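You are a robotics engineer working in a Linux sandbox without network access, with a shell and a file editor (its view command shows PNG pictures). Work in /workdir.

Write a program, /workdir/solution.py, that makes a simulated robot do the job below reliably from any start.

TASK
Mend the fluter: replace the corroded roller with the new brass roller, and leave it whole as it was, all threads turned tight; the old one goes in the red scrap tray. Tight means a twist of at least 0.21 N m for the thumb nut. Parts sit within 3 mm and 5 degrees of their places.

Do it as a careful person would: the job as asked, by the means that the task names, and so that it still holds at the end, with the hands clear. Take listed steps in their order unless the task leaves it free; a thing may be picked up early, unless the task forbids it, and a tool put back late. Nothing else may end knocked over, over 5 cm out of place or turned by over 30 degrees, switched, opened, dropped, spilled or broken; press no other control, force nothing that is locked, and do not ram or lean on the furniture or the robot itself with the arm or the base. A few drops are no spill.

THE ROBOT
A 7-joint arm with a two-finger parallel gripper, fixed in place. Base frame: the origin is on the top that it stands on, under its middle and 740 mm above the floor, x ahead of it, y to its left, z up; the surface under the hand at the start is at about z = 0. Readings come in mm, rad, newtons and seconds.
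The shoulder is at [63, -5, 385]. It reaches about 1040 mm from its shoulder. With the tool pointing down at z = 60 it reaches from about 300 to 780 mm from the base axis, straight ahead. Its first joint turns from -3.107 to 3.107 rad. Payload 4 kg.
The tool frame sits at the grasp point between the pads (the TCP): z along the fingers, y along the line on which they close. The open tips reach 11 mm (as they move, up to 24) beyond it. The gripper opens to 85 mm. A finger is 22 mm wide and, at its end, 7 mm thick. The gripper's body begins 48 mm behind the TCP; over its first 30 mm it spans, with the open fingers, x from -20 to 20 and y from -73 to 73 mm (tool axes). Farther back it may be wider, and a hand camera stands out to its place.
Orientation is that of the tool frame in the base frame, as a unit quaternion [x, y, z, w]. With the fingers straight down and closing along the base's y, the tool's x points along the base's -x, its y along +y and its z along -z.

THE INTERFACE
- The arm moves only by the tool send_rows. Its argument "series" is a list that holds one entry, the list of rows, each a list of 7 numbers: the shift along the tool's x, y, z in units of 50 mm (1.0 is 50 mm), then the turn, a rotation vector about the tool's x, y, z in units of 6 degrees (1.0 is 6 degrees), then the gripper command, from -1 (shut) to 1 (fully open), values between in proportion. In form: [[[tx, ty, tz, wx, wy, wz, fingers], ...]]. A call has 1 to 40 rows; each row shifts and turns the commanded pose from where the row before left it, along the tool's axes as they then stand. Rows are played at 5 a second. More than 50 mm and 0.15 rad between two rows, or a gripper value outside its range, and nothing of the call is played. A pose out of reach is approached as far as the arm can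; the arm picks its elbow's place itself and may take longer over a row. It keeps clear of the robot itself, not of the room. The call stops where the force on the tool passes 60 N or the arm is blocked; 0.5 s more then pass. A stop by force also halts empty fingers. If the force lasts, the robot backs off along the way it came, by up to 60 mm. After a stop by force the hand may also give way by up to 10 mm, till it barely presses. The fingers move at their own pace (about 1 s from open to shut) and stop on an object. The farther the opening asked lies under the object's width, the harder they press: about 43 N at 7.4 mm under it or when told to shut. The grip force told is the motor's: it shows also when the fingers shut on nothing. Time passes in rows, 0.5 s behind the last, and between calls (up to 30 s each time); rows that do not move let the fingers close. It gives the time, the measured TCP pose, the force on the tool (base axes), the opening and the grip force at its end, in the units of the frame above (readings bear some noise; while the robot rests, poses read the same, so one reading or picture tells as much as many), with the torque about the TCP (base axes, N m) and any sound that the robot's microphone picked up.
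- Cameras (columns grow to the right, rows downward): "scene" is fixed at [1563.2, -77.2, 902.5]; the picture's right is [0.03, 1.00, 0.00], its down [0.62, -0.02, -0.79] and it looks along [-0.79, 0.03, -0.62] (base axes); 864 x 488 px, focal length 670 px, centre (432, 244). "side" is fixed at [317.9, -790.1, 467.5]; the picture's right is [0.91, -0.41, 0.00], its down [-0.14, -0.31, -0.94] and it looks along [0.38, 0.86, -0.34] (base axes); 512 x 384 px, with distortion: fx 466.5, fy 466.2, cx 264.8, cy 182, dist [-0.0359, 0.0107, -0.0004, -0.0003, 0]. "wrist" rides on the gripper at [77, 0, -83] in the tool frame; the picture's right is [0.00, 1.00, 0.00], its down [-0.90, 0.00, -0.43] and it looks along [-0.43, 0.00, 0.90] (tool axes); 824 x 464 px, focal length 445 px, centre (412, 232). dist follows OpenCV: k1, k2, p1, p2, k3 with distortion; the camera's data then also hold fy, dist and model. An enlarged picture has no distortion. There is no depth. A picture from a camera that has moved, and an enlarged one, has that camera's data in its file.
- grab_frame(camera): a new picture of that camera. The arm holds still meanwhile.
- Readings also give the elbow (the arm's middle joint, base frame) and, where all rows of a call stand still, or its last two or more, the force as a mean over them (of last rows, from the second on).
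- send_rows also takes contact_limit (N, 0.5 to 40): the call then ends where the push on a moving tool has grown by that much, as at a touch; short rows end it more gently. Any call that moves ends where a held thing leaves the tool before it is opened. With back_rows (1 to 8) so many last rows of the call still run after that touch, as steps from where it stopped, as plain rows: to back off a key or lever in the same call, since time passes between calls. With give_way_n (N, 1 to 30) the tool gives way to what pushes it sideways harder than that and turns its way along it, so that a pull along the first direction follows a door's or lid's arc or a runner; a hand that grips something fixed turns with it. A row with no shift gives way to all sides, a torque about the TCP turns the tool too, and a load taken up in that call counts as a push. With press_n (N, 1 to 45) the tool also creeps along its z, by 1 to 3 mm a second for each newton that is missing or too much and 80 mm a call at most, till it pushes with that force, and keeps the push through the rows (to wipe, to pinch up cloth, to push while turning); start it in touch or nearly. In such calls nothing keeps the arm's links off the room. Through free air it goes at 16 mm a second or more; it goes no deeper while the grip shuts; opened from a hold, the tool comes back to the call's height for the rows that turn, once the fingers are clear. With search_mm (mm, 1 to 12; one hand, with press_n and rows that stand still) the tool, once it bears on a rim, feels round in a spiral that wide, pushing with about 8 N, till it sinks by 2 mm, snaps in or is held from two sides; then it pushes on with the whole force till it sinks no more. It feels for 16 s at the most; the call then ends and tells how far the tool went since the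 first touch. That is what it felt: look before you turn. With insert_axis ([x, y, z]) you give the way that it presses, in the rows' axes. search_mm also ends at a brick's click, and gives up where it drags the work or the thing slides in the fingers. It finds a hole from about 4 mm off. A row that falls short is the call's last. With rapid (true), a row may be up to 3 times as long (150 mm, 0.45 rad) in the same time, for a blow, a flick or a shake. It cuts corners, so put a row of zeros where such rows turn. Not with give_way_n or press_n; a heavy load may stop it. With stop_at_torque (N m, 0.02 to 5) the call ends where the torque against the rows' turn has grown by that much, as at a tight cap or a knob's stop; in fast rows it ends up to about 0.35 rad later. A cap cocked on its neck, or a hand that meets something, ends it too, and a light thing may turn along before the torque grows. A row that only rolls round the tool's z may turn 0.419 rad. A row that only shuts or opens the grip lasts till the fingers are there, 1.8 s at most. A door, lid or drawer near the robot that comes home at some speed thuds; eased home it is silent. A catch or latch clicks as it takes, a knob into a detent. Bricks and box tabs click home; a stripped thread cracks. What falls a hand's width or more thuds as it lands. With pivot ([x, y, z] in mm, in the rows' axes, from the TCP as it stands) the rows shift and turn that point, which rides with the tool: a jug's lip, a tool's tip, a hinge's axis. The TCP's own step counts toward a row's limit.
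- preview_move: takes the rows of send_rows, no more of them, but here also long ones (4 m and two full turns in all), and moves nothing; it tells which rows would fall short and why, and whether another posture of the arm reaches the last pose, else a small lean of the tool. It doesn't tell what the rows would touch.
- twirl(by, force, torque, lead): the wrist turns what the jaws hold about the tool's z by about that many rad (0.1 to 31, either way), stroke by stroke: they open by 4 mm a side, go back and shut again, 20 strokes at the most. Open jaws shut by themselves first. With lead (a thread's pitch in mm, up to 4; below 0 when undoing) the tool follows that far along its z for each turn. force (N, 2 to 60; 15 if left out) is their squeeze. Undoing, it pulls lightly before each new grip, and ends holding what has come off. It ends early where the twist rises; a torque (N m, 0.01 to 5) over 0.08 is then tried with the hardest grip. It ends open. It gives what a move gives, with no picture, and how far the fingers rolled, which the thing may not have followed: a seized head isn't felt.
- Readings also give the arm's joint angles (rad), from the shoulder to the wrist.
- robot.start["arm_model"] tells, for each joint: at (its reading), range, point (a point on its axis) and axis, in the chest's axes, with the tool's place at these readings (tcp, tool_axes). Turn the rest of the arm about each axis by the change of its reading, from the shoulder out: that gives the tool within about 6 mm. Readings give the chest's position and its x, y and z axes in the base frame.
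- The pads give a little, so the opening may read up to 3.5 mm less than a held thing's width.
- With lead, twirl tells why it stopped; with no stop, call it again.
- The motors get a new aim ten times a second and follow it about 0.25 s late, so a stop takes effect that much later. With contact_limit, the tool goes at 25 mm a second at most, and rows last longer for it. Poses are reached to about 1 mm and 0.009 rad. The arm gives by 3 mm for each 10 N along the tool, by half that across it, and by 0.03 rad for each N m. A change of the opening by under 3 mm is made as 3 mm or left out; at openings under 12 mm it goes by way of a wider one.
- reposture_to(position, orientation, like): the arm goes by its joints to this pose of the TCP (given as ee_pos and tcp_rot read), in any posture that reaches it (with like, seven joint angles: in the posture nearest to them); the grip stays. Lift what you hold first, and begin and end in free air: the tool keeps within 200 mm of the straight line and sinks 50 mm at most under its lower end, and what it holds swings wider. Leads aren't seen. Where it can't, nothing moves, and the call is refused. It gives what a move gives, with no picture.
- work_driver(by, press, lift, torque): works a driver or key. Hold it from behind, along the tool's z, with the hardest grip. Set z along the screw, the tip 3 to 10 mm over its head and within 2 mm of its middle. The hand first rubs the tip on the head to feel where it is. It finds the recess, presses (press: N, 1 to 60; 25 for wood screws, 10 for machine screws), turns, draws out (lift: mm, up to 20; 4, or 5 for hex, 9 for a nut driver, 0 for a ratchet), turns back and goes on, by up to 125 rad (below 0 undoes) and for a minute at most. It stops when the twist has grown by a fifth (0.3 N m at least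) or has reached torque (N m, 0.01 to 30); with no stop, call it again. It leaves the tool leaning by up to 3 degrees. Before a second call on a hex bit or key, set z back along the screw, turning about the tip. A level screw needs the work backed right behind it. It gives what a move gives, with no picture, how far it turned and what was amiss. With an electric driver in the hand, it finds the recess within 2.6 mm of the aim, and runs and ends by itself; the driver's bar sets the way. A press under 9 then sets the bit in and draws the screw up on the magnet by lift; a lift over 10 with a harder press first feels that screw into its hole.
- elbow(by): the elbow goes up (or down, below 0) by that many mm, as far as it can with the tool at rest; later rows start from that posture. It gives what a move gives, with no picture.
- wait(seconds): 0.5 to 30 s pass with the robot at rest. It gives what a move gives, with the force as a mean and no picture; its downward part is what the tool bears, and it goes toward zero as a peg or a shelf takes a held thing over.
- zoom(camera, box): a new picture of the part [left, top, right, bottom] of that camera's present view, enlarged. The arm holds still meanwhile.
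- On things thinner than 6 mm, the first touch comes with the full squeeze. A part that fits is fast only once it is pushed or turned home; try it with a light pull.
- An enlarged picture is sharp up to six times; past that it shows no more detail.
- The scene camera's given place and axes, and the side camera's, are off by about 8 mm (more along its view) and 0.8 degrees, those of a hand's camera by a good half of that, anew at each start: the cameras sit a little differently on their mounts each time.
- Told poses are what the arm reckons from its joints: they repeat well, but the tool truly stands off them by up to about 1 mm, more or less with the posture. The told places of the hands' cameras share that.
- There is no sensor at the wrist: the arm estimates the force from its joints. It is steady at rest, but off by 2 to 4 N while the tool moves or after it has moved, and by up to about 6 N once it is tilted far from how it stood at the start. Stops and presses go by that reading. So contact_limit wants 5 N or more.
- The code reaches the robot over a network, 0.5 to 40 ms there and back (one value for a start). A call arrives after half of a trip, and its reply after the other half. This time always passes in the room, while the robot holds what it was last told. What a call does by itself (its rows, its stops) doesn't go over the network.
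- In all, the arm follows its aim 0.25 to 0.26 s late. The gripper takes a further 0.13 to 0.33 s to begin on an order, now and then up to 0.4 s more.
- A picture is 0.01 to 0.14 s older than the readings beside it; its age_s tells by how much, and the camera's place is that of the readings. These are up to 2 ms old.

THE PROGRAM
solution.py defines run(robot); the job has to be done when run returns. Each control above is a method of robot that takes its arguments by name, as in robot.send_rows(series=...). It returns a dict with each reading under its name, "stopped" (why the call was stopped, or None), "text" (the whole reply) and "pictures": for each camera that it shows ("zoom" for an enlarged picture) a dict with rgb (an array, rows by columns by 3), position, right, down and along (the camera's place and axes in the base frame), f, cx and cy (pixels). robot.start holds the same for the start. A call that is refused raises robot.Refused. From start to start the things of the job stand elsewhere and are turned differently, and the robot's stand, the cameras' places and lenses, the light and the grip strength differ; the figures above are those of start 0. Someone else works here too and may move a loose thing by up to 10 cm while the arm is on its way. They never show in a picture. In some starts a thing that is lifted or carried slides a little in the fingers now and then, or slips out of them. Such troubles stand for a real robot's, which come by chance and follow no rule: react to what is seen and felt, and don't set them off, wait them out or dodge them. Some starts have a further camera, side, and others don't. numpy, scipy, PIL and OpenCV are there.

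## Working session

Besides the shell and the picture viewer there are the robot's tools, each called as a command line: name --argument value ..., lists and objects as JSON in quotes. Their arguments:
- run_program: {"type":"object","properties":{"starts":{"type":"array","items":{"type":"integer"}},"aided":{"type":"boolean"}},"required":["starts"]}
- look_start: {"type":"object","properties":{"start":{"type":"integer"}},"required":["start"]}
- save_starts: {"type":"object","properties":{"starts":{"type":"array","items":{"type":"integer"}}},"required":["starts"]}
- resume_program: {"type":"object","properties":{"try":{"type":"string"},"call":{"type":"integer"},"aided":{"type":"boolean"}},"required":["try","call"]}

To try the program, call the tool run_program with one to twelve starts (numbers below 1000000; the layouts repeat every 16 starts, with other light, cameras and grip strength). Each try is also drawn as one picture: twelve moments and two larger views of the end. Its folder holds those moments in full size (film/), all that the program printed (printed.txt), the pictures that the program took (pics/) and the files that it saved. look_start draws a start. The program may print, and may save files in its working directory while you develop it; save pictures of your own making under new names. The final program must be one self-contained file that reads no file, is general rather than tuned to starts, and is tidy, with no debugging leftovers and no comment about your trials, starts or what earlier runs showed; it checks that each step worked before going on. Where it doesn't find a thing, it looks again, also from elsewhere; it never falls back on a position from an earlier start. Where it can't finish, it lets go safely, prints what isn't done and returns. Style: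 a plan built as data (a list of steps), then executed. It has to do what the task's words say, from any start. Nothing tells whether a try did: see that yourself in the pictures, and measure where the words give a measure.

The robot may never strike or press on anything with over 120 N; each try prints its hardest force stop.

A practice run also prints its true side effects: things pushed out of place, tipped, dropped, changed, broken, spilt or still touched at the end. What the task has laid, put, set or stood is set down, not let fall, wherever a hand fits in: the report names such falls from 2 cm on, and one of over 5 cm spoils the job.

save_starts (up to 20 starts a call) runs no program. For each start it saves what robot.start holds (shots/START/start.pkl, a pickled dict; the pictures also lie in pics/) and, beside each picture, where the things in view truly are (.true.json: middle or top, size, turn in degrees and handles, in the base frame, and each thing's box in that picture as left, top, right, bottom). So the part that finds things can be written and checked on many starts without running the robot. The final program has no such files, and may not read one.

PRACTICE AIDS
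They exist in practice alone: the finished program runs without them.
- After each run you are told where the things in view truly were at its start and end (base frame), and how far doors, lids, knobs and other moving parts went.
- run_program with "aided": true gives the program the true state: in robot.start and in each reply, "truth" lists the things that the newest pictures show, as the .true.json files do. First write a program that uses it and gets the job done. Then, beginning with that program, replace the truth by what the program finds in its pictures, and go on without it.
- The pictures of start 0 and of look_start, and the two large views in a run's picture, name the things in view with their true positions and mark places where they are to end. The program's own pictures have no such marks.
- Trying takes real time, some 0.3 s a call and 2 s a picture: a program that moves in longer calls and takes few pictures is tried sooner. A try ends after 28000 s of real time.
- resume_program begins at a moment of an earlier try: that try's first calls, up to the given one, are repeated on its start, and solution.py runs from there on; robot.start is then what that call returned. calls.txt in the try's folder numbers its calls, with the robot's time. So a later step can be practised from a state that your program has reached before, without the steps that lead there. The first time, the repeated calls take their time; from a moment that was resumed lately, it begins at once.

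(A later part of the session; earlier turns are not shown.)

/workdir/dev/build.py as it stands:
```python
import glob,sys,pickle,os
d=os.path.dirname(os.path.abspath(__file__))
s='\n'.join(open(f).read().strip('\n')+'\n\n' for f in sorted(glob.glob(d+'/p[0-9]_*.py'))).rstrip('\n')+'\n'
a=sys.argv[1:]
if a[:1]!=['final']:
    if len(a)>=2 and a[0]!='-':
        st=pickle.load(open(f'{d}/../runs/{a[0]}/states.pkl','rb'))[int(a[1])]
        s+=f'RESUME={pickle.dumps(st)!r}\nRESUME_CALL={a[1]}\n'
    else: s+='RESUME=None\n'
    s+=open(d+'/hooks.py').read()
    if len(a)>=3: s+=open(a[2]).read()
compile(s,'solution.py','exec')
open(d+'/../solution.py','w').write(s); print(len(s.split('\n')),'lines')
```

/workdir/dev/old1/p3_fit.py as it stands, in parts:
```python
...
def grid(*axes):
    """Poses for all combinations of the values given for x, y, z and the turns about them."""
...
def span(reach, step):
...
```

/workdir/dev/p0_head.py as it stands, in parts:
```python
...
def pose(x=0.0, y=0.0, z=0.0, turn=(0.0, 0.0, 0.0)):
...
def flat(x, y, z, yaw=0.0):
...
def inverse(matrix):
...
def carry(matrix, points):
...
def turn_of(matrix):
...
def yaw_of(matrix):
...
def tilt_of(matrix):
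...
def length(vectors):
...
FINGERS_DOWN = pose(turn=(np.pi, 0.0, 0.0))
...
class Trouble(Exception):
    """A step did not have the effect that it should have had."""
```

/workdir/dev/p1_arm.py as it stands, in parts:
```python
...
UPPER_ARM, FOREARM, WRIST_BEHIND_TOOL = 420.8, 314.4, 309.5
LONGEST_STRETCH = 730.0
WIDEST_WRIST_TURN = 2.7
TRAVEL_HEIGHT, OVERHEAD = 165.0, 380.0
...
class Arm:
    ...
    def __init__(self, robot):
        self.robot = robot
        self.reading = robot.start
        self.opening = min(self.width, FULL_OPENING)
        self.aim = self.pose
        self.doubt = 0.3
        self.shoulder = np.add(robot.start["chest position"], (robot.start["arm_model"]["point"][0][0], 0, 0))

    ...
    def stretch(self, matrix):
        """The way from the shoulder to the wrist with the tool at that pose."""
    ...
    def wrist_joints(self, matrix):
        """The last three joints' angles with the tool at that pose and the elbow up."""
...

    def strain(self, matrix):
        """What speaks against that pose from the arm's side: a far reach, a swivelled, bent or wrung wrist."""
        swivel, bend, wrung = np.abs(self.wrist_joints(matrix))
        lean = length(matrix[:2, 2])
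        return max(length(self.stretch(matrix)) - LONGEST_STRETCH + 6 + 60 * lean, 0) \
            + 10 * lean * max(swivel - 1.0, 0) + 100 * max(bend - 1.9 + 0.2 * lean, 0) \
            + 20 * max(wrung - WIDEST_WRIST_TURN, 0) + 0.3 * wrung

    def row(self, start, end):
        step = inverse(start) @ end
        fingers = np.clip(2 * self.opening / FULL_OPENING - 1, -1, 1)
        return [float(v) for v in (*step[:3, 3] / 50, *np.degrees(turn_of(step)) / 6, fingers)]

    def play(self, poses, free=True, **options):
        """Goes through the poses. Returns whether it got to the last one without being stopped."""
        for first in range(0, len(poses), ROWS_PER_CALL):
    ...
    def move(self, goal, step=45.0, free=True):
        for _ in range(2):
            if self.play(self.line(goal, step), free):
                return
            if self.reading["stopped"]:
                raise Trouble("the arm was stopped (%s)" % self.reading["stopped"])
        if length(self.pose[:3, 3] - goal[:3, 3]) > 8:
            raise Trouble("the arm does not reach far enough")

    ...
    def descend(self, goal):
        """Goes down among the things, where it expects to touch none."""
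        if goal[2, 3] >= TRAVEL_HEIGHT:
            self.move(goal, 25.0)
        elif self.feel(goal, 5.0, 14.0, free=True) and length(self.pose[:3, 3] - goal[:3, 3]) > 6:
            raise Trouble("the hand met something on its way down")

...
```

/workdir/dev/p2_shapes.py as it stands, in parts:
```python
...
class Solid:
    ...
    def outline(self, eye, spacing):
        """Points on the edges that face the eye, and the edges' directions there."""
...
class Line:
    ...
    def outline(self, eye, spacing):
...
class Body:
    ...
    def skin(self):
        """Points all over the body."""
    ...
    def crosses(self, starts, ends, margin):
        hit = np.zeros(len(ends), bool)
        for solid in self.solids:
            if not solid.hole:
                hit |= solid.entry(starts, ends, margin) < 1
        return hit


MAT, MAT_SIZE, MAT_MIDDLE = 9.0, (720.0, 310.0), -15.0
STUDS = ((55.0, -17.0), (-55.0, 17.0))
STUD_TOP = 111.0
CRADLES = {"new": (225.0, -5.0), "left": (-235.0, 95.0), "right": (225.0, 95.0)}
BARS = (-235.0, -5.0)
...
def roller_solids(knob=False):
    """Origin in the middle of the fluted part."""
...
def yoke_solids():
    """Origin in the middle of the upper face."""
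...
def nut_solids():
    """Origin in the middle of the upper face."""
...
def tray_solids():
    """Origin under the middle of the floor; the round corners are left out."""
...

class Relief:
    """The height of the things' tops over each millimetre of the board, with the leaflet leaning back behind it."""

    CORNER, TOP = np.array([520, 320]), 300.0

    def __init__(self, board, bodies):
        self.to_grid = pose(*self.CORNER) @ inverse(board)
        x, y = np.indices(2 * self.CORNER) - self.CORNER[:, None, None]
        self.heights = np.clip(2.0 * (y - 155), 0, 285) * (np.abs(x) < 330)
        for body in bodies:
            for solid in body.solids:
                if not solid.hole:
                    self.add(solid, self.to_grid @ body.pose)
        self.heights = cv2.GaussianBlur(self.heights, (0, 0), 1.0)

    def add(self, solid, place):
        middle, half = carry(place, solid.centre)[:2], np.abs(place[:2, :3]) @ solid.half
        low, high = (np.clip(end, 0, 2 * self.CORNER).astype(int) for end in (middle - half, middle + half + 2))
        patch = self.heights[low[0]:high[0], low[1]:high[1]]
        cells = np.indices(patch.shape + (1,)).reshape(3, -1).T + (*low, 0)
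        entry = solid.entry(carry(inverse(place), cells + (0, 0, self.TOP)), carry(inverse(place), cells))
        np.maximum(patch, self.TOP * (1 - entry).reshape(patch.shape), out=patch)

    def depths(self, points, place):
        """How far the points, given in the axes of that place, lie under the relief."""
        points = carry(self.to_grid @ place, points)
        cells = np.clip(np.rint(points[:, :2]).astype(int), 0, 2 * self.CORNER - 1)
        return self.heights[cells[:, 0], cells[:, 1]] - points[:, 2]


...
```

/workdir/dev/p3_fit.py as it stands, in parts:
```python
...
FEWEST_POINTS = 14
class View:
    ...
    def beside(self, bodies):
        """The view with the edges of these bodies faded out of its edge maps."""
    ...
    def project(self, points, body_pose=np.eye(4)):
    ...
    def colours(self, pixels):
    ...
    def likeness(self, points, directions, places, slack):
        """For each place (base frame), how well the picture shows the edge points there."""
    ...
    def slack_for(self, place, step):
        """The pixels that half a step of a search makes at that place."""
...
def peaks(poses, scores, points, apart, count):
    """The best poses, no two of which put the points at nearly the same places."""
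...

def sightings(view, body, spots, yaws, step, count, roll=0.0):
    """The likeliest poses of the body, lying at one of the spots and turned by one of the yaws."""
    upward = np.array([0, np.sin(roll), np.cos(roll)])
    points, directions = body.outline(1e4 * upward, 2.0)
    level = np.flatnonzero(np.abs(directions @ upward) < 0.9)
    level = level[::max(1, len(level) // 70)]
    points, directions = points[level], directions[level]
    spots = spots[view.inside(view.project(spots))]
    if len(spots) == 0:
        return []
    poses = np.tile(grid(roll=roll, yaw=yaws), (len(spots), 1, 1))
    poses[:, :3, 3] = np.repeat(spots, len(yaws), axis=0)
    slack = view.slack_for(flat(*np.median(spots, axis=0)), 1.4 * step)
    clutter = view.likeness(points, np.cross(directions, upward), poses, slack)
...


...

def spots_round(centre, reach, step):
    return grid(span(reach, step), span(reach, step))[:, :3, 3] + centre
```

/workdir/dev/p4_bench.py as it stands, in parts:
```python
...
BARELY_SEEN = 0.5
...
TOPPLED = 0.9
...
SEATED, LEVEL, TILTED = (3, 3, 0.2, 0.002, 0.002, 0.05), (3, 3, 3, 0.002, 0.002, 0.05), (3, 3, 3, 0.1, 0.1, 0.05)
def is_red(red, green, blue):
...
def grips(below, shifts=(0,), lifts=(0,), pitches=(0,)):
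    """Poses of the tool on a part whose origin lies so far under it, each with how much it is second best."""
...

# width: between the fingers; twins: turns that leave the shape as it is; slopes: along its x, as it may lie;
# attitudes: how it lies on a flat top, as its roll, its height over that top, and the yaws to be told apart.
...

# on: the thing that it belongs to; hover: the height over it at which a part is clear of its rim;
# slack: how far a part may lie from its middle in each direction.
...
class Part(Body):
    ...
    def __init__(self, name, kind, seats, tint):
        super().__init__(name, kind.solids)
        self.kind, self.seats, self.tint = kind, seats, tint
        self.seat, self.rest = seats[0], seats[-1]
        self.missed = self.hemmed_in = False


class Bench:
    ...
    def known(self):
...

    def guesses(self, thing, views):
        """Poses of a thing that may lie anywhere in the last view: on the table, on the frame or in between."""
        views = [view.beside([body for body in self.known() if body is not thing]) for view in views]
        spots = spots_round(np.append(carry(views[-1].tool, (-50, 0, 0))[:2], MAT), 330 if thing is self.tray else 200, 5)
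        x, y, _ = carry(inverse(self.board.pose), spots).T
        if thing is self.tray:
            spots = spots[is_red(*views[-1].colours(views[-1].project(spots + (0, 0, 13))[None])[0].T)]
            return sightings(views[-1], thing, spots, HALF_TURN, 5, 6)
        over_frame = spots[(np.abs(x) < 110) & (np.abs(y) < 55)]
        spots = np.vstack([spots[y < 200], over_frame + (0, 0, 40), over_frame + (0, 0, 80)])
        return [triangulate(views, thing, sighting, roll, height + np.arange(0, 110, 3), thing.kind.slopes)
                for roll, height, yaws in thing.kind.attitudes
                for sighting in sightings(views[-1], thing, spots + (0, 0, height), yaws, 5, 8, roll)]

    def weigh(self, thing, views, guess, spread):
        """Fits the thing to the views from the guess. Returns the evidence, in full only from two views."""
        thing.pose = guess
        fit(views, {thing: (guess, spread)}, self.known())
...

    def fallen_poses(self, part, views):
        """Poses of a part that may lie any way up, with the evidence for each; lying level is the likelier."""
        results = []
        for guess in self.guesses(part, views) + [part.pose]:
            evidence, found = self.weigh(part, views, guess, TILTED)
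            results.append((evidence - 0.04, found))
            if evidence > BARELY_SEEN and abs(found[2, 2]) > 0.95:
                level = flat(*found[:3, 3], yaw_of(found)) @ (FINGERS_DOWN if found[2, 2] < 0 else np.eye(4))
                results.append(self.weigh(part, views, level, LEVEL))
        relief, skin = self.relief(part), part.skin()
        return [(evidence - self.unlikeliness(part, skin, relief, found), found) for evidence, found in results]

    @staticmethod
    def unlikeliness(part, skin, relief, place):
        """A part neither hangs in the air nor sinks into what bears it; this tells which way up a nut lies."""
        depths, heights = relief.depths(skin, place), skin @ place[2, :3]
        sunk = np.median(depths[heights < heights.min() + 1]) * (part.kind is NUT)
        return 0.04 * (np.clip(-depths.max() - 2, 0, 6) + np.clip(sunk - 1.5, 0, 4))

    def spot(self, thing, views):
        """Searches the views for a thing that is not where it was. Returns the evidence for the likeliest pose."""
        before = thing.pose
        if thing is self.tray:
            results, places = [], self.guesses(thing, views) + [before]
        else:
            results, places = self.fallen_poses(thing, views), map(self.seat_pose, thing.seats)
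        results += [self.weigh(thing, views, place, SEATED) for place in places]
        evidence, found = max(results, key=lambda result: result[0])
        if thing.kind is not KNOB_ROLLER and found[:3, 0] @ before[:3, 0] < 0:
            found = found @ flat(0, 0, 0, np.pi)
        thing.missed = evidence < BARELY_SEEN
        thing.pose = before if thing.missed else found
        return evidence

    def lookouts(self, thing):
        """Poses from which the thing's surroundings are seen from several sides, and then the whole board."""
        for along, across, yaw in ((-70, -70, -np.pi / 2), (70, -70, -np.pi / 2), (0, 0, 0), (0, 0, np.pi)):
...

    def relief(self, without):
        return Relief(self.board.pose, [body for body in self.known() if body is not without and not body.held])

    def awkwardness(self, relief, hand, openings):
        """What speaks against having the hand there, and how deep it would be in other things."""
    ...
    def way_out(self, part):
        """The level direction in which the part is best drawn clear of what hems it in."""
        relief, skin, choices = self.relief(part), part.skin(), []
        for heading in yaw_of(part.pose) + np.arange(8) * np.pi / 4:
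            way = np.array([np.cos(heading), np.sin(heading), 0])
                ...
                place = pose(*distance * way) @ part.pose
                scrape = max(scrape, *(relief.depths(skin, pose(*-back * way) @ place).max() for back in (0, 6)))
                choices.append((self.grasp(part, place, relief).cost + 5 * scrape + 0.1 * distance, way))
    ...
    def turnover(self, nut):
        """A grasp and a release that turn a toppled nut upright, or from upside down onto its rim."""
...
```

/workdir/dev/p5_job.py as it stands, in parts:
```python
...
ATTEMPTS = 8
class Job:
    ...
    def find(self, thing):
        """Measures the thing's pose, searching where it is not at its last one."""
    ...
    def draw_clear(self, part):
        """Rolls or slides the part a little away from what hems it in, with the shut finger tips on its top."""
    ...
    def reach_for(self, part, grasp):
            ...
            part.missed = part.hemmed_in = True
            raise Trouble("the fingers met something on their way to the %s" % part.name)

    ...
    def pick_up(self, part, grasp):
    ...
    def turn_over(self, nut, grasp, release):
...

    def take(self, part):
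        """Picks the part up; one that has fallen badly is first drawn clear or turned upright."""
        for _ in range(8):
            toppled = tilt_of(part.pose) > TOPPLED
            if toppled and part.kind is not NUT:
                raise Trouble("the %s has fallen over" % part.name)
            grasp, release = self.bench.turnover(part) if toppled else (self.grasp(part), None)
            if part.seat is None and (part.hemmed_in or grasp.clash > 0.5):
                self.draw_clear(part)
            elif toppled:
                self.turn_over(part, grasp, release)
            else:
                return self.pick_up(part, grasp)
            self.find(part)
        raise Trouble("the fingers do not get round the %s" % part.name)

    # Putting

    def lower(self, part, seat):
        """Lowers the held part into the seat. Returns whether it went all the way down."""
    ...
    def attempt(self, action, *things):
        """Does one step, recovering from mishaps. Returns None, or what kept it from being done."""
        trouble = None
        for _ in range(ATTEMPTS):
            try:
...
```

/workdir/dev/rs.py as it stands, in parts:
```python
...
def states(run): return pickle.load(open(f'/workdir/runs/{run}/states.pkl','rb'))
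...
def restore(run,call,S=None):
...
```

View /tmp/m.png

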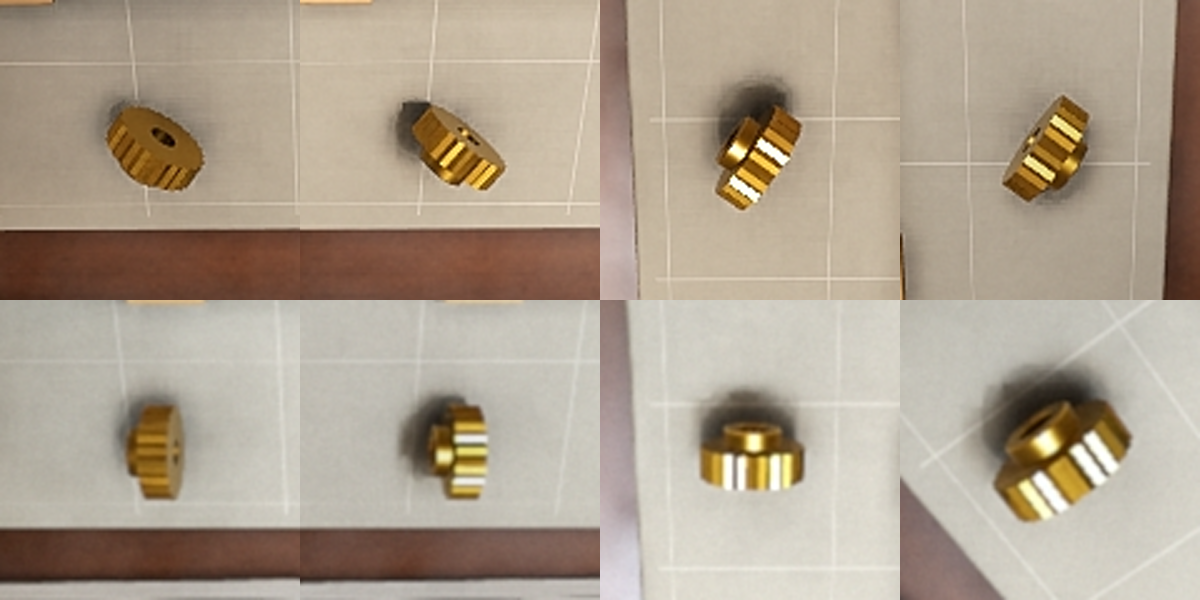

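```bash
cd /workdir/dev; python3 - <<'E'
s=open('p3_fit.py').read()
old=s[s.index('def sightings('):s.index('def spots_round(')]
new='''def sightings(view, body, spots, yaws, step, count, lie=np.eye(4)):
    """The likeliest poses of the body, lying that way at one of the spots and turned by one of the yaws."""
    upward = lie[2, :3]
    points, directions = body.outline(1e4 * upward, 2.0)
    level = np.flatnonzero(np.abs(directions @ upward) < 0.9)
    level = level[::max(1, len(level) // 70)]
    points, directions = points[level], directions[level]
    spots = spots[view.inside(view.project(spots))]
    if len(spots) == 0:
        return []
    poses = np.tile(grid(yaw=yaws) @ lie, (len(spots), 1, 1))
    poses[:, :3, 3] += np.repeat(spots, len(yaws), axis=0)
    slack = view.slack_for(flat(*np.median(spots, axis=0)), 1.4 * step)
    clutter = view.likeness(points, np.cross(directions, upward), poses, slack)
    return peaks(poses, view.likeness(points, directions, poses, slack) - 0.7 * clutter, points, 4 * step, count)


def triangulate(views, body, sighting, rises, slopes):
    """Of the poses that look like the sighting from the last view, the one that all views show best."""
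    eye, ends = views[-1].camera[:3, 3], carry(sighting, [(-45, 0, 0), (45, 0, 0)])
    levels = np.reshape([ends[:, 2] + rise + slope * np.array([-45, 45]) for rise in rises for slope in slopes],
                        (-1, 2, 1))
    ends = eye + (ends - eye) * (levels - eye[2]) / (ends[:, 2:] - eye[2])
    way = ends[:, 1] - ends[:, 0]
    roll = np.full(len(way), np.arctan2(sighting[2, 1], sighting[2, 2]))
    turns = np.column_stack([roll, -np.arcsin(way[:, 2] / length(way)), np.arctan2(way[:, 1], way[:, 0])])
    poses = np.tile(np.eye(4), (len(way), 1, 1))
    poses[:, :3, :3], poses[:, :3, 3] = Rotation.from_euler("xyz", turns).as_matrix(), ends.mean(axis=1)
    scores = -0.05 * np.abs(turns[:, 1])
    for view in views:
        points, directions = body.outline(carry(inverse(sighting), view.camera[:3, 3]), 4.0)
        scores += view.likeness(points, directions, poses, 2)
    return poses[scores.argmax()]


def best_shifted(views, body, others, starts, count):
    """Shifts each start to where all views show the body best. Returns the best few."""
    shifts, results = grid(span(15, 2.5), span(15, 2.5), span(9, 3)), []
    for body.pose in starts:
        poses = shifts @ body.pose
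        outlines = [view.outline(body, others)[:2] for view in views]
        scores = np.sum([view.likeness(*outline, poses, 2) if len(outline[0]) >= FEWEST_POINTS
                         else np.full(len(poses), 0.3) for view, outline in zip(views, outlines)], axis=0)
        results.append((scores.max(), poses[scores.argmax()]))
    return [found for _, found in sorted(results, key=lambda result: -result[0])[:count]]


'''
s=s.replace(old,new)
open('p3_fit.py','w').write(s)

s=open('p4_bench.py').read()
old=s[s.index('# width: between the fingers;'):s.index('# on: the thing that')]
new='''def lying(height, roll=0.0, pitch=0.0):
    return grid(z=height, roll=roll, pitch=pitch)[0]


# width: between the fingers; twins: turns that leave the shape as it is; slopes: by how much its x may rise
# more or less; attitudes: how it may lie on a flat top or lean on the frame, and the yaws to be told apart.
Kind = namedtuple("Kind", "solids width grips twins slopes attitudes")
HALF_TURN, FULL_TURN = np.radians(np.arange(0, 180, 5)), np.radians(np.arange(0, 360, 5))
NUT_BELOW, NUT_HEIGHT, NUT_RIM = 12.0, 14.0, 9.0
NUT = Kind(nut_solids(), 29.4, grips(NUT_BELOW, lifts=(0, 4), pitches=span(0.35, 0.35)), grid(yaw=HALF_TURN[::3]), [0],
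           [(lying(NUT_HEIGHT), [0]), (lying(0, np.pi), [0]), (lying(14.6, np.pi / 2), FULL_TURN[::3])])
YOKE = Kind(yoke_solids(), 54, grips(8, span(32, 16), (0, 4, 7), span(0.4, 0.4)), grid(), span(0.36, 0.06),
            [(lying(21.5), HALF_TURN), (lying(20.6, 0.49), FULL_TURN), (lying(0, np.pi), HALF_TURN),
             (lying(55, pitch=0.75), FULL_TURN), (lying(27, 1.3), FULL_TURN)])
ROLLER = Kind(roller_solids(), 25.4, grips(13, span(24, 12), (0, 5), span(0.4, 0.4)), grid(roll=span(0.4, 0.1)),
              span(0.36, 0.06), [(lying(13), HALF_TURN), (lying(48, pitch=0.75), FULL_TURN)])
KNOB_ROLLER = ROLLER._replace(solids=roller_solids(knob=True), attitudes=[
    (lying(15), FULL_TURN), (lying(70, pitch=0.75), FULL_TURN), (lying(48, pitch=-0.75), FULL_TURN)])
TRAY = Kind(tray_solids(), None, [], [], [0], [])

'''
s=s.replace(old,new)
old=s[s.index('    def guesses(self, thing, views):'):s.index('    def weigh(')]
new='''    def guesses(self, thing, views):
        """Poses of a thing that may lie anywhere in the last view: on the table, on the frame or in between."""
        middle = np.append(carry(views[-1].tool, (-50, 0, 0))[:2], MAT)
        spots = spots_round(middle, 330 if thing is self.tray else 200, 5)
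        if thing is self.tray:
            spots = spots[is_red(*views[-1].colours(views[-1].project(spots + (0, 0, 13))[None])[0].T)]
            return sightings(views[-1], thing, spots, HALF_TURN, 5, 6)
        x, y, _ = carry(inverse(self.board.pose), spots).T
        by_frame = spots[(np.abs(x) < 140) & (np.abs(y) < 90)]
        over_frame = spots[(np.abs(x) < 110) & (np.abs(y) < 55)]
        anywhere = np.vstack([spots[y < 215], over_frame + (0, 0, 40), over_frame + (0, 0, 80)])
        return [triangulate(views, thing, sighting, np.arange(0, 110, 3) + lie[2, 3] - sighting[2, 3], thing.kind.slopes)
                for lie, yaws in thing.kind.attitudes
                for sighting in sightings(views[-1], thing, by_frame if lie[2, 3] > 25 else anywhere, yaws, 5, 8, lie)]

'''
s=s.replace(old,new)
old=s[s.index('    def fallen_poses('):s.index('    def spot(')]
new='''    def fallen_poses(self, part, views):
        """Poses of a part that may lie any way up, with the evidence for each."""
        relief, before, others = self.relief(part), part.pose, [body for body in self.known() if body is not part]
        novel = [view.beside(others) for view in views]
        results = [self.weigh_fallen(part, views, relief, guess) for guess in self.guesses(part, novel) + [before]]
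        scores, places = map(np.array, zip(*results))
        for place in peaks(places, scores, np.zeros((1, 3)), 15, 3):
            if part.kind is NUT:
                middle = pose(z=-NUT_HEIGHT / 2)
                turns = [turn @ pose(turn=turn_of(lie)) for lie, yaws in NUT.attitudes for turn in grid(yaw=yaws)]
                starts = pose(*(place @ middle)[:3, 3]) @ turns @ inverse(middle)
            else:
                starts = place @ grid(roll=span(0.3, 0.3) if part.kind is YOKE else 0, pitch=span(0.24, 0.12),
                                      yaw=span(0.08, 0.08))
            results += [self.weigh_fallen(part, views, relief, guess)
                        for guess in best_shifted(novel, part, others, starts, 4)]
        return results

    def weigh_fallen(self, part, views, relief, guess):
        """The same for a part that may lie tilted, though lying level is the likelier."""
        evidence, found = self.weigh(part, views, guess, TILTED)
        results = [(evidence - 0.04, found)]
        if evidence > BARELY_SEEN and abs(found[2, 2]) > 0.95:
            level = flat(*found[:3, 3], yaw_of(found)) @ (FINGERS_DOWN if found[2, 2] < 0 else np.eye(4))
            results.append(self.weigh(part, views, level, LEVEL))
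        return max(((evidence - self.unlikeliness(part, relief, found), found) for evidence, found in results),
                   key=lambda result: result[0])

    def unlikeliness(self, part, relief, place):
        """A part neither hangs in the air nor sinks into other things; this also tells which way up a nut lies."""
        depths, points = relief.depths(part.points, place), carry(place, part.points)
        sunk = np.median(depths[points[:, 2] < points[:, 2].min() + 1]) * (part.kind is NUT)
        inside = np.any([body.contains(points, -3.5) for body in self.known() if body is not part], axis=0)
        return 0.04 * (np.clip(-depths.max() - 2, 0, 6) + np.clip(sunk - 1.5, 0, 4)) + inside.mean()

'''
s=s.replace(old,new)
s=s.replace("        self.kind, self.seats, self.tint = kind, seats, tint\n","        self.kind, self.seats, self.tint, self.points = kind, seats, tint, self.skin()\n")
s=s.replace("""        relief, skin, choices = self.relief(part), part.skin(), []
""","""        relief, choices = self.relief(part), []
""").replace("relief.depths(skin, pose(*-back * way) @ place)","relief.depths(part.points, pose(*-back * way) @ place)")
open('p4_bench.py','w').write(s)
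s=open('p2_shapes.py').read()
s=s.replace('''        return hit

''','''        return hit

    def contains(self, points, margin):
        points = carry(inverse(self.pose), points)
        return self.crosses(points, points + 0.01, margin)

''',1)
open('p2_shapes.py','w').write(s)
E
OMP_NUM_THREADS=1 OPENBLAS_NUM_THREADS=1 python3 bench.py '^0(16|19|20)'
```

```text
ok   016_start2 top roller       150/2 0.92+ err 1.1 tilt 0/39 at [-225.   95.   33.] 7s
ok   016_start2 corroded roller  180/2 0.77+ err 1.1 tilt 0/79 at [ 215. -134.   26.] 5s
ok   016_start2 brass roller     206/2 0.89+ err 0.6 tilt 0/6 at [226.  -4.  33.] 5s
ok   016_start2 top roller       251/2 0.93+ err 1.3 tilt 0/10 at [11.  0. 72.] 9s
ok   016_start2 yoke             277/3 0.60- 0.87+ err 0.2 tilt 35/34 at [-129.  -21.   44.] 24s
ok   016_start2 knob-side nut    323/2 0.92+ err 0.8 tilt 0/0 at [103. -95.  16.] 4s
ok   016_start2 far nut          384/2 0.94+ err 0.9 tilt 180/180 at [-56.  95.  16.] 4s
ok   016_start2 far nut          411/2 0.96+ err 0.4 tilt 180/180 at [-55.  17. 106.] 4s
ok   019_start2 knob-side nut    267/2 0.97+ err 1.0 tilt 0/0 at [ 59. 105.  16.] 4s
ok   019_start2 knob-side nut    306/2 0.94+ err 0.7 tilt 180/180 at [ 81. 104.  16.] 4s
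ok   019_start2 knob-side nut    329/2 0.85+ err 0.8 tilt 90/90 at [ 92. 105.  24.] 4s
ok   019_start2 knob-side nut    352/2 0.96+ err 0.6 tilt 0/0 at [ 91. 105.  16.] 4s
ok   019_start2 far nut          453/2 0.91+ err 1.3 tilt 180/180 at [ 89. 104.  16.] 4s
ok   019_start2 far nut          474/2 0.94+ err 1.5 tilt 180/180 at [ 11. 105.  16.] 4s
ok   019_start2 far nut          495/2 0.92+ err 1.7 tilt 180/180 at [ 11. 104.  16.] 4s
ok   019_start2 far nut          518/3 0.86+ err 0.7 tilt 90/90 at [ 90. 104.  24.] 4s
ok   019_start2 far nut          544/2 0.95+ err 1.0 tilt 0/0 at [100. 104.  16.] 4s
ok   020_start0 corroded roller  171/2 0.91+ err 1.0 tilt 0/13 at [ 0. -0. 46.] 5s
ok   020_start0 brass roller     223/2 0.84+ err 0.8 tilt 0/13 at [ 0. -0. 46.] 5s
ok   020_start0 knob-side nut    305/9 0.89+ err 1.1 tilt 90/90 at [ 44. 104.  24.] 4s
ok   020_start0 knob-side nut    340/7 0.89+ err 1.5 tilt 90/90 at [ 44. 104.  24.] 4s
ok   020_start0 knob-side nut    375/2 0.98+ err 1.3 tilt 0/0 at [ 54. 123.  16.] 4s
ok   020_start0 far nut          457/2 0.99+ err 1.4 tilt 0/0 at [-51.  87.  16.] 4s
ok   020_start1 knob-side nut    65/2 0.95+ err 0.9 tilt 0/0 at [ 47. 107.  16.] 4s
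ok   020_start1 knob-side nut    292/2 0.96+ err 0.4 tilt 0/0 at [ 79. 102.  16.] 4s
ok   020_start10 far nut          117/2 0.97+ err 1.9 tilt 0/0 at [-49. 110.  16.] 4s
ok   020_start10 yoke             158/3 0.89+ err 1.0 tilt 13/13 at [ -1.  -0. 102.] 13s
ok   020_start10 corroded roller  226/2 0.87+ err 0.7 tilt 0/4 at [167.  56.  22.] 5s
ok   020_start14 knob-side nut    58/2 0.96+ err 0.8 tilt 0/0 at [44. 99. 16.] 4s
ok   020_start14 yoke             149/5 0.94+ err 0.5 tilt 46/47 at [-104.    5.   61.] 12s
ok   020_start15 top roller       151/2 0.87+ err 1.4 tilt 3/53 at [-129.   65.   25.] 8s
ok   020_start15 knob-side nut    281/2 0.99+ err 2.3 tilt 0/0 at [12. 85. 16.] 4s
ok   020_start20 far nut          116/2 0.96+ err 0.8 tilt 0/0 at [-43. 107.  16.] 4s
ok   020_start20 yoke             156/4 0.70+ err 1.4 tilt 5/5 at [-160.   -2.   32.] 12s
ok   020_start20 top roller       272/2 0.91+ err 1.0 tilt 10/16 at [-124.   48.   31.] 9s
ok   020_start3 far nut          110/2 0.94+ err 0.4 tilt 180/180 at [-50.  93.  16.] 4s
ok   020_start9 far nut          111/2 0.97+ err 0.3 tilt 0/0 at [-46. 104.  16.] 4s
ok   020_start9 yoke             151/2 0.85+ err 1.8 tilt 4/4 at [-35.  -7.  87.] 13s
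ok   020_start9 top roller       194/2 0.89+ err 2.9 tilt 0/132 at [-79. 155.  21.] 10s
ok   020_start9 brass roller     266/2 0.91+ err 1.0 tilt 0/13 at [224.  -5.  33.] 5s
ok   020_start9 yoke             330/3 0.89+ err 1.0 tilt 3/3 at [-186.   -6.   23.] 13s
ok   020_start9 knob-side nut    374/2 0.94+ err 0.5 tilt 0/0 at [ 62. 100.  16.] 4s
ok   020_start9 far nut          446/2 0.75+ err 3.1 tilt 0/0 at [-70. 186.   7.] 4s
```

```bash
cd /workdir/dev; python3 - <<'E'
s=open('p1_arm.py').read()
old=s[s.index('    def strain(self, matrix):'):s.index('    def row(self, start, end):')]
new='''    def strain(self, matrix):
        """What speaks against that pose from the arm's side: the reach, the wrist's angles, and having failed near it."""
        swivel, bend, wrung = np.abs(self.wrist_joints(matrix))
        way, lean = self.stretch(matrix), length(matrix[:2, 2])
        failures = sum(length(failed[:2, 3] - matrix[:2, 3]) < 45 and np.sum(failed[:3, :3] * matrix[:3, :3]) > 2.9
                       for failed in self.failed_poses)
        return max(length(way) - LONGEST_STRETCH + 6 + 60 * lean, 0) + 0.3 * max(SHORTEST_STRETCH - length(way[:2]), 0) \\
            + 10 * lean * max(swivel - 1.0, 0) + 100 * max(bend - 1.9 + 0.2 * lean, 0) \\
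            + 20 * max(wrung - WIDEST_WRIST_TURN, 0) + 0.3 * wrung + 8 * failures

    def fail(self, goal, reason):
        self.failed_poses.append(goal)
        raise Trouble(reason)

'''
s=s.replace(old,new)
s=s.replace("LONGEST_STRETCH = 730.0\n","SHORTEST_STRETCH, LONGEST_STRETCH = 275.0, 730.0\n")
s=s.replace("        self.doubt = 0.3\n","        self.doubt, self.failed_poses = 0.3, []\n")
s=s.replace('''raise Trouble("the arm was stopped (%s)" % self.reading["stopped"])''','''self.fail(goal, "the arm was stopped (%s)" % self.reading["stopped"])''')
s=s.replace('''raise Trouble("the arm does not reach far enough")''','''self.fail(goal, "the arm does not get to where it should")''')
s=s.replace('''raise Trouble("the hand met something on its way down")''','''self.fail(goal, "the hand met something on its way down")''')
open('p1_arm.py','w').write(s)

s=open('p2_shapes.py').read()
old=s[s.index('class Relief:'):s.index('        for body in bodies:\n            for solid in body.solids:\n                if not solid.hole:\n                    self.add')]
new='''class Relief:
    """The height of the things' tops over each millimetre of the board.

    The leaflet leans back behind the board; its foot is taken to be as near as the free point (base frame) lets it be.
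    """

    CORNER, TOP = np.array([520, 320]), 300.0

    def __init__(self, board, bodies, free):
        self.to_grid = pose(*self.CORNER) @ inverse(board)
        x, y = np.indices(2 * self.CORNER) - self.CORNER[:, None, None]
        free_x, free_y, _ = carry(inverse(board), free)
        foot = np.maximum(155, free_y + 3 - 0.2 * np.abs(x - free_x))
        self.heights = np.clip(2.0 * (y - foot), 0, 285) * (np.abs(x) < 330)
'''
s=s.replace(old,new)
open('p2_shapes.py','w').write(s)

s=open('p4_bench.py').read()
old=s[s.index('    def relief(self, without):'):s.index('    def awkwardness(')]
new='''    def relief(self, part):
        """The relief of everything but the part."""
        points = carry(self.board.pose if part.held else part.pose, part.points)
        others = [body for body in self.known() if body is not part and not body.held]
        return Relief(self.board.pose, others, points[np.argmax(points @ self.board.pose[:3, 1])])

'''
s=s.replace(old,new)
s=s.replace('''        relief, before, others = self.relief(part), part.pose, [body for body in self.known() if body is not part]
''','''        before, others = part.pose, [body for body in self.known() if body is not part]
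        relief = Relief(self.board.pose, [body for body in others if not body.held], carry(self.board.pose, (0, 300, 0)))
''')
open('p4_bench.py','w').write(s)

s=open('p5_job.py').read()
old=s[s.index('    def take(self, part):'):s.index('    # Putting')]
new='''    def take(self, part):
        """Picks the part up; one that has fallen badly is first drawn clear or turned upright."""
        draws = 0
        for _ in range(8):
            if part.kind is YOKE and part.pose[2, 2] < -0.5:
                raise Trouble("the yoke lies upside down")
            toppled = part.kind is NUT and tilt_of(part.pose) > TOPPLED
            grasp, release = self.bench.turnover(part) if toppled else (self.grasp(part), None)
            if part.seat is None and (part.hemmed_in or grasp.clash > 0.5) and draws < 3:
                draws += 1
                self.draw_clear(part)
            elif toppled:
                self.turn_over(part, grasp, release)
            else:
                return self.pick_up(part, grasp)
            self.find(part)
        raise Trouble("the fingers do not get round the %s" % part.name)

'''
s=s.replace(old,new)
s=s.replace('''raise Trouble("the fingers met something on their way to the %s" % part.name)''','''self.arm.fail(grasp.hand, "the fingers met something on their way to the %s" % part.name)''')
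s=s.replace('''        trouble = None
        for _ in range(ATTEMPTS):''','''        trouble, self.arm.failed_poses = None, []
        for _ in range(ATTEMPTS):''')
open('p5_job.py','w').write(s)
E
cat > /tmp/t4.py <<'E'
import sys; sys.path.insert(0,'/workdir/dev')
from rs import *
import time
def d(j,m):
    l=inverse(j.bench.board.pose)@m; a=j.arm
    return '%s lean %.0f dir %.0f far %.0f j %s strain %.1f'%(np.round(l[:3,3]),np.degrees(np.pi-tilt_of(m)),np.degrees(np.arctan2(l[1,2],l[0,2])),length(a.stretch(m)),np.round(a.wrist_joints(m),2),a.strain(m))
# normal grasps and releases in all layouts
for run in ('014_start2','014_start7','014_start3','014_start9','020_start10','014_start4'):
    S=states(run); print(run)
    for step,(name,seat) in {2:('knob-side nut','knob-side mat'),5:('yoke','bars'),6:('top roller','left cradle'),7:('corroded roller','scrap tray'),8:('brass roller','lower bearings'),9:('top roller','upper bearings'),10:('yoke','top of the frame'),13:('far nut','far stud')}.items():
        c=[c for c in sorted(S) if S[c]['step']==step][0]; j,v,st=restore(run,c,S); p=j.bench.named[name]
        t=time.time()
        if not p.held:
            g=j.grasp(p); p.held,p.pose=True,g.in_hand; txt='G %s cost %.1f clash %.1f inhand %s'%(d(j,g.hand)[:26],g.cost,g.clash,np.round(g.in_hand[:3,3]))
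        else: txt=''
        r=j.bench.release(p,seat); print('  ',step,txt,'| R',d(j,r),'clash %.1f'%j.bench.awkwardness(j.bench.relief(p),r,[p.kind.width,p.kind.width+7])[1],'%.1fs'%(time.time()-t))
E
python3 /tmp/t4.py
```

```text
014_start2
   2  | R [ 45. 105.  35.] lean 0 dir -90 far 478 j [0.   0.44 0.7 ] strain 0.2 clash -2.7 0.2s
   5 G [ -0.  -1. 107.] lean 0 di cost 0.3 clash -66.2 inhand [ 0. -0.  8.] | R [-235.   -5.   42.] lean 0 dir -90 far 425 j [0.   0.32 1.37] strain 0.4 clash -13.7 0.2s
   6 G [-0. -0. 85.] lean 0 dir - cost 0.3 clash -19.6 inhand [ 0. -0. 13.] | R [-235.   95.   46.] lean 0 dir -90 far 328 j [0.   0.06 1.31] strain 0.4 clash -13.4 0.4s
   7 G [-0. -0. 59.] lean 0 dir - cost 0.3 clash -14.4 inhand [ 0. -0. 13.] | R [ 215. -104.   39.] lean 6 dir -90 far 722 j [0.08 1.24 0.71] strain 4.5 clash -0.5 0.4s
   8 G [225.  -5.  46.] lean 0 di cost 0.2 clash -13.4 inhand [ 0. -0. 13.] | R [ 0. -0. 59.] lean 0 dir -144 far 521 j [0.   0.6  0.91] strain 0.3 clash -14.4 0.3s
   9 G [-235.   94.   46.] lean 0 cost 0.4 clash -13.4 inhand [ 0. -0. 13.] | R [ 1. -0. 85.] lean 0 dir 153 far 521 j [0.   0.65 0.91] strain 0.3 clash -19.5 0.4s
   10 G [-235.   -5.   43.] lean 0 cost 0.4 clash -13.9 inhand [ 0. -0.  8.] | R [  0.  -1. 107.] lean 0 dir 146 far 522 j [0.   0.7  0.91] strain 0.3 clash -66.2 0.2s
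   13 G [-46. 105.  35.] lean 0 di cost 0.0 clash -2.7 inhand [ 0. -0. 12.] | R [-54.  17. 133.] lean 0 dir 143 far 479 j [ 0.    0.65 -0.07] strain 0.0 clash -10.4 0.2s
014_start7
   2  | R [ 45. 105.  35.] lean 0 dir -90 far 457 j [0.   0.39 0.79] strain 0.2 clash -2.7 0.1s
   5 G [ -0.  -0. 107.] lean 0 di cost 0.3 clash -66.2 inhand [ 0. -0.  8.] | R [-235.   -5.   42.] lean 0 dir -90 far 436 j [0.   0.35 1.47] strain 0.4 clash -13.7 0.2s
   6 G [-0.  0. 85.] lean 0 dir - cost 0.3 clash -19.4 inhand [ 0. -0. 13.] | R [-235.   95.   46.] lean 0 dir -90 far 336 j [0.   0.08 1.45] strain 0.4 clash -13.4 0.3s
   7 G [-0.  0. 59.] lean 0 dir - cost 0.3 clash -14.4 inhand [ 0. -0. 13.] | R [ 226. -104.   39.] lean 6 dir -91 far 711 j [0.08 1.15 0.75] strain 0.2 clash -0.5 0.4s
   8 G [225.  -5.  46.] lean 0 di cost 0.2 clash -13.4 inhand [ 0. -0. 13.] | R [-0.  1. 59.] lean 0 dir -96 far 509 j [0.   0.57 1.  ] strain 0.3 clash -14.4 0.4s
   9 G [-235.   95.   46.] lean 0 cost 0.4 clash -13.4 inhand [ 0. -0. 13.] | R [-0.  1. 85.] lean 0 dir -99 far 509 j [0.   0.62 1.  ] strain 0.3 clash -19.0 0.4s
   10 G [-235.   -5.   43.] lean 0 cost 0.4 clash -13.9 inhand [ 0. -0.  8.] | R [ -0.   0. 107.] lean 0 dir -105 far 510 j [0.   0.67 1.  ] strain 0.3 clash -66.2 0.2s
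   13 G [-45. 106.  35.] lean 0 di cost 0.0 clash -2.7 inhand [ 0. -0. 12.] | R [-55.  17. 133.] lean 0 dir -101 far 470 j [0.   0.63 0.03] strain 0.0 clash -10.5 0.2s
014_start3
   2  | R [ 45. 105.  35.] lean 0 dir 135 far 370 j [0.   0.15 0.13] strain 0.0 clash -2.7 0.1s
   5 G [  0.  -1. 107.] lean 0 di cost 0.2 clash -66.2 inhand [-0. -0.  8.] | R [-235.   -5.   42.] lean 0 dir 90 far 663 j [ 0.    1.   -0.53] strain 0.2 clash -13.7 0.3s
   6 G [ 0. -1. 85.] lean 0 dir - cost 0.2 clash -31.3 inhand [ 0. -0. 13.] | R [-235.   95.   46.] lean 0 dir 90 far 618 j [ 0.    0.85 -0.39] strain 0.1 clash -13.4 0.6s
   7 G [-0. -1. 59.] lean 0 dir - cost 0.2 clash -14.4 inhand [ 0. -0. 13.] | R [ 177. -115.   39.] lean 0 dir 130 far 474 j [ 0.    0.44 -1.29] strain 0.4 clash -2.4 0.4s
   8 G [225.  -5.  46.] lean 0 di cost 0.4 clash -13.4 inhand [ 0. -0. 13.] | R [-0. -0. 59.] lean 0 dir -74 far 472 j [ 0.    0.48 -0.77] strain 0.2 clash -14.4 0.4s
   9 G [-236.   93.   46.] lean 0 cost 0.1 clash -13.4 inhand [ 0. -0. 13.] | R [-1. -1. 85.] lean 0 dir -74 far 472 j [ 0.    0.53 -0.77] strain 0.2 clash -19.0 0.3s
   10 G [-235.   -6.   43.] lean 0 cost 0.2 clash -13.8 inhand [-0. -0.  8.] | R [ -1.  -1. 107.] lean 0 dir -72 far 473 j [ 0.    0.58 -0.77] strain 0.2 clash -66.2 0.4s
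   13 G [-43. 106.  35.] lean 0 di cost 0.0 clash -2.7 inhand [ 0. -0. 12.] | R [-55.  17. 133.] lean 0 dir -74 far 504 j [0.   0.71 0.11] strain 0.0 clash -10.5 0.2s
014_start9
   2  | R [ 45. 105.  35.] lean 0 dir 135 far 367 j [ 0.    0.14 -0.06] strain 0.0 clash -2.7 0.1s
   5 G [  0.  -1. 107.] lean 0 di cost 0.3 clash -66.2 inhand [-0. -0.  8.] | R [-235.   -5.   42.] lean 0 dir 90 far 649 j [ 0.    0.95 -0.63] strain 0.2 clash -13.7 0.2s
   6 G [ 0. -1. 85.] lean 0 dir - cost 0.3 clash -19.8 inhand [ 0. -0. 13.] | R [-235.   95.   46.] lean 0 dir 90 far 595 j [ 0.    0.78 -0.5 ] strain 0.1 clash -13.4 0.4s
   7 G [-1. -1. 59.] lean 0 dir - cost 0.3 clash -14.4 inhand [ 0. -0. 13.] | R [ 243. -101.   39.] lean 0 dir 3 far 482 j [ 0.    0.46 -1.66] strain 0.5 clash -2.4 0.4s
   8 G [225.  -5.  46.] lean 0 di cost 0.4 clash -13.4 inhand [ 0. -0. 13.] | R [-0. -1. 59.] lean 0 dir -51 far 476 j [ 0.    0.49 -0.92] strain 0.3 clash -14.4 0.4s
   9 G [-235.   94.   46.] lean 0 cost 0.1 clash -13.4 inhand [ 0. -0. 13.] | R [-0. -1. 85.] lean 0 dir -52 far 476 j [ 0.    0.54 -0.92] strain 0.3 clash -19.3 0.4s
   10 G [-235.   -6.   42.] lean 0 cost 0.2 clash -13.7 inhand [-0. -0.  8.] | R [ -1.  -1. 107.] lean 0 dir -55 far 477 j [ 0.    0.59 -0.92] strain 0.3 clash -66.2 0.2s
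   13 G [-47. 103.  35.] lean 0 di cost 0.0 clash -2.7 inhand [ 0. -0. 12.] | R [-55.  16. 133.] lean 0 dir -64 far 502 j [ 0.    0.7  -0.03] strain 0.0 clash -10.6 0.2s
020_start10
   2  | R [ 45. 105.  35.] lean 0 dir 135 far 440 j [0.   0.34 0.11] strain 0.0 clash -2.7 0.1s
   5 G [  0.  -1. 107.] lean 0 di cost 0.2 clash -66.2 inhand [-0. -0.  8.] | R [-235.   -5.   42.] lean 0 dir 90 far 731 j [ 0.    1.41 -0.55] strain 7.5 clash -13.7 0.2s
   6 G [ 0. -1. 85.] lean 0 dir 4 cost 0.2 clash -31.3 inhand [ 0. -0. 13.] | R [-235.   95.   46.] lean 0 dir 90 far 684 j [ 0.    1.09 -0.43] strain 0.1 clash -13.4 0.4s
   7 G [ 0. -0. 59.] lean 0 dir - cost 0.2 clash -14.4 inhand [ 0. -0. 13.] | R [209. -96.  39.] lean 0 dir 143 far 508 j [ 0.    0.53 -1.46] strain 0.4 clash -2.4 0.4s
   8 G [225.  -5.  46.] lean 0 di cost 0.4 clash -13.4 inhand [ 0. -0. 13.] | R [ 0. -0. 59.] lean 0 dir -35 far 542 j [ 0.    0.66 -0.77] strain 0.2 clash -14.4 0.3s
   9 G [-235.   94.   46.] lean 0 cost 0.1 clash -13.4 inhand [ 0. -0. 13.] | R [-0. -0. 85.] lean 0 dir -47 far 541 j [ 0.    0.7  -0.77] strain 0.2 clash -18.9 0.3s
   10 G [-218.   -5.   47.] lean 0 cost 3.4 clash -1.3 inhand [16. -0. 12.] | R [ 16.  -0. 111.] lean 0 dir -51 far 531 j [ 0.    0.73 -0.79] strain 0.2 clash -64.0 0.2s
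   13 G [-44. 104.  35.] lean 0 di cost 0.0 clash -2.7 inhand [ 0. -0. 12.] | R [-55.  16. 133.] lean 0 dir -53 far 574 j [0.   0.87 0.1 ] strain 0.0 clash -10.6 0.2s
014_start4
   2  | R [ 45. 105.  35.] lean 0 dir -90 far 477 j [0.   0.44 0.7 ] strain 0.2 clash -2.7 0.1s
   5 G [ -0.  -1. 107.] lean 0 di cost 0.3 clash -66.2 inhand [ 0. -0.  8.] | R [-235.   -5.   42.] lean 0 dir -90 far 425 j [0.   0.32 1.37] strain 0.4 clash -13.7 0.2s
   6 G [ 0. -0. 85.] lean 0 dir 9 cost 0.3 clash -19.6 inhand [ 0. -0. 13.] | R [-235.   95.   46.] lean 0 dir -90 far 328 j [0.   0.06 1.31] strain 0.4 clash -13.4 0.3s
   7 G [ 0. -0. 59.] lean 0 dir 1 cost 0.3 clash -14.4 inhand [ 0. -0. 13.] | R [  90. -113.   39.] lean 0 dir 47 far 665 j [0.   1.01 0.9 ] strain 0.3 clash -2.4 0.4s
   8 G [225.  -5.  46.] lean 0 di cost 0.2 clash -13.4 inhand [ 0. -0. 13.] | R [ 0. -0. 59.] lean 0 dir 159 far 521 j [0.   0.6  0.91] strain 0.3 clash -14.4 0.4s
   9 G [-235.   94.   46.] lean 0 cost 0.4 clash -13.4 inhand [ 0. -0. 13.] | R [ 1. -0. 85.] lean 0 dir 139 far 521 j [0.   0.65 0.91] strain 0.3 clash -19.2 0.4s
   10 G [-235.   -6.   43.] lean 0 cost 0.4 clash -13.8 inhand [ 0. -0.  8.] | R [  1.  -0. 107.] lean 0 dir 130 far 522 j [0.   0.7  0.91] strain 0.3 clash -66.2 0.2s
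   13 G [-45. 104.  35.] lean 0 di cost 0.0 clash -2.7 inhand [ 0. -0. 12.] | R [-54.  16. 133.] lean 0 dir 119 far 478 j [ 0.    0.65 -0.07] strain 0.0 clash -10.5 0.2s
```

```bash
cd /workdir/dev; sed -i 's/^CHANCE = .*/CHANCE = 0.6/; s/^SEED = .*/SEED = 1/' x_drop.py; python3 build.py - - x_drop.py
```

```text
1772 lines
```

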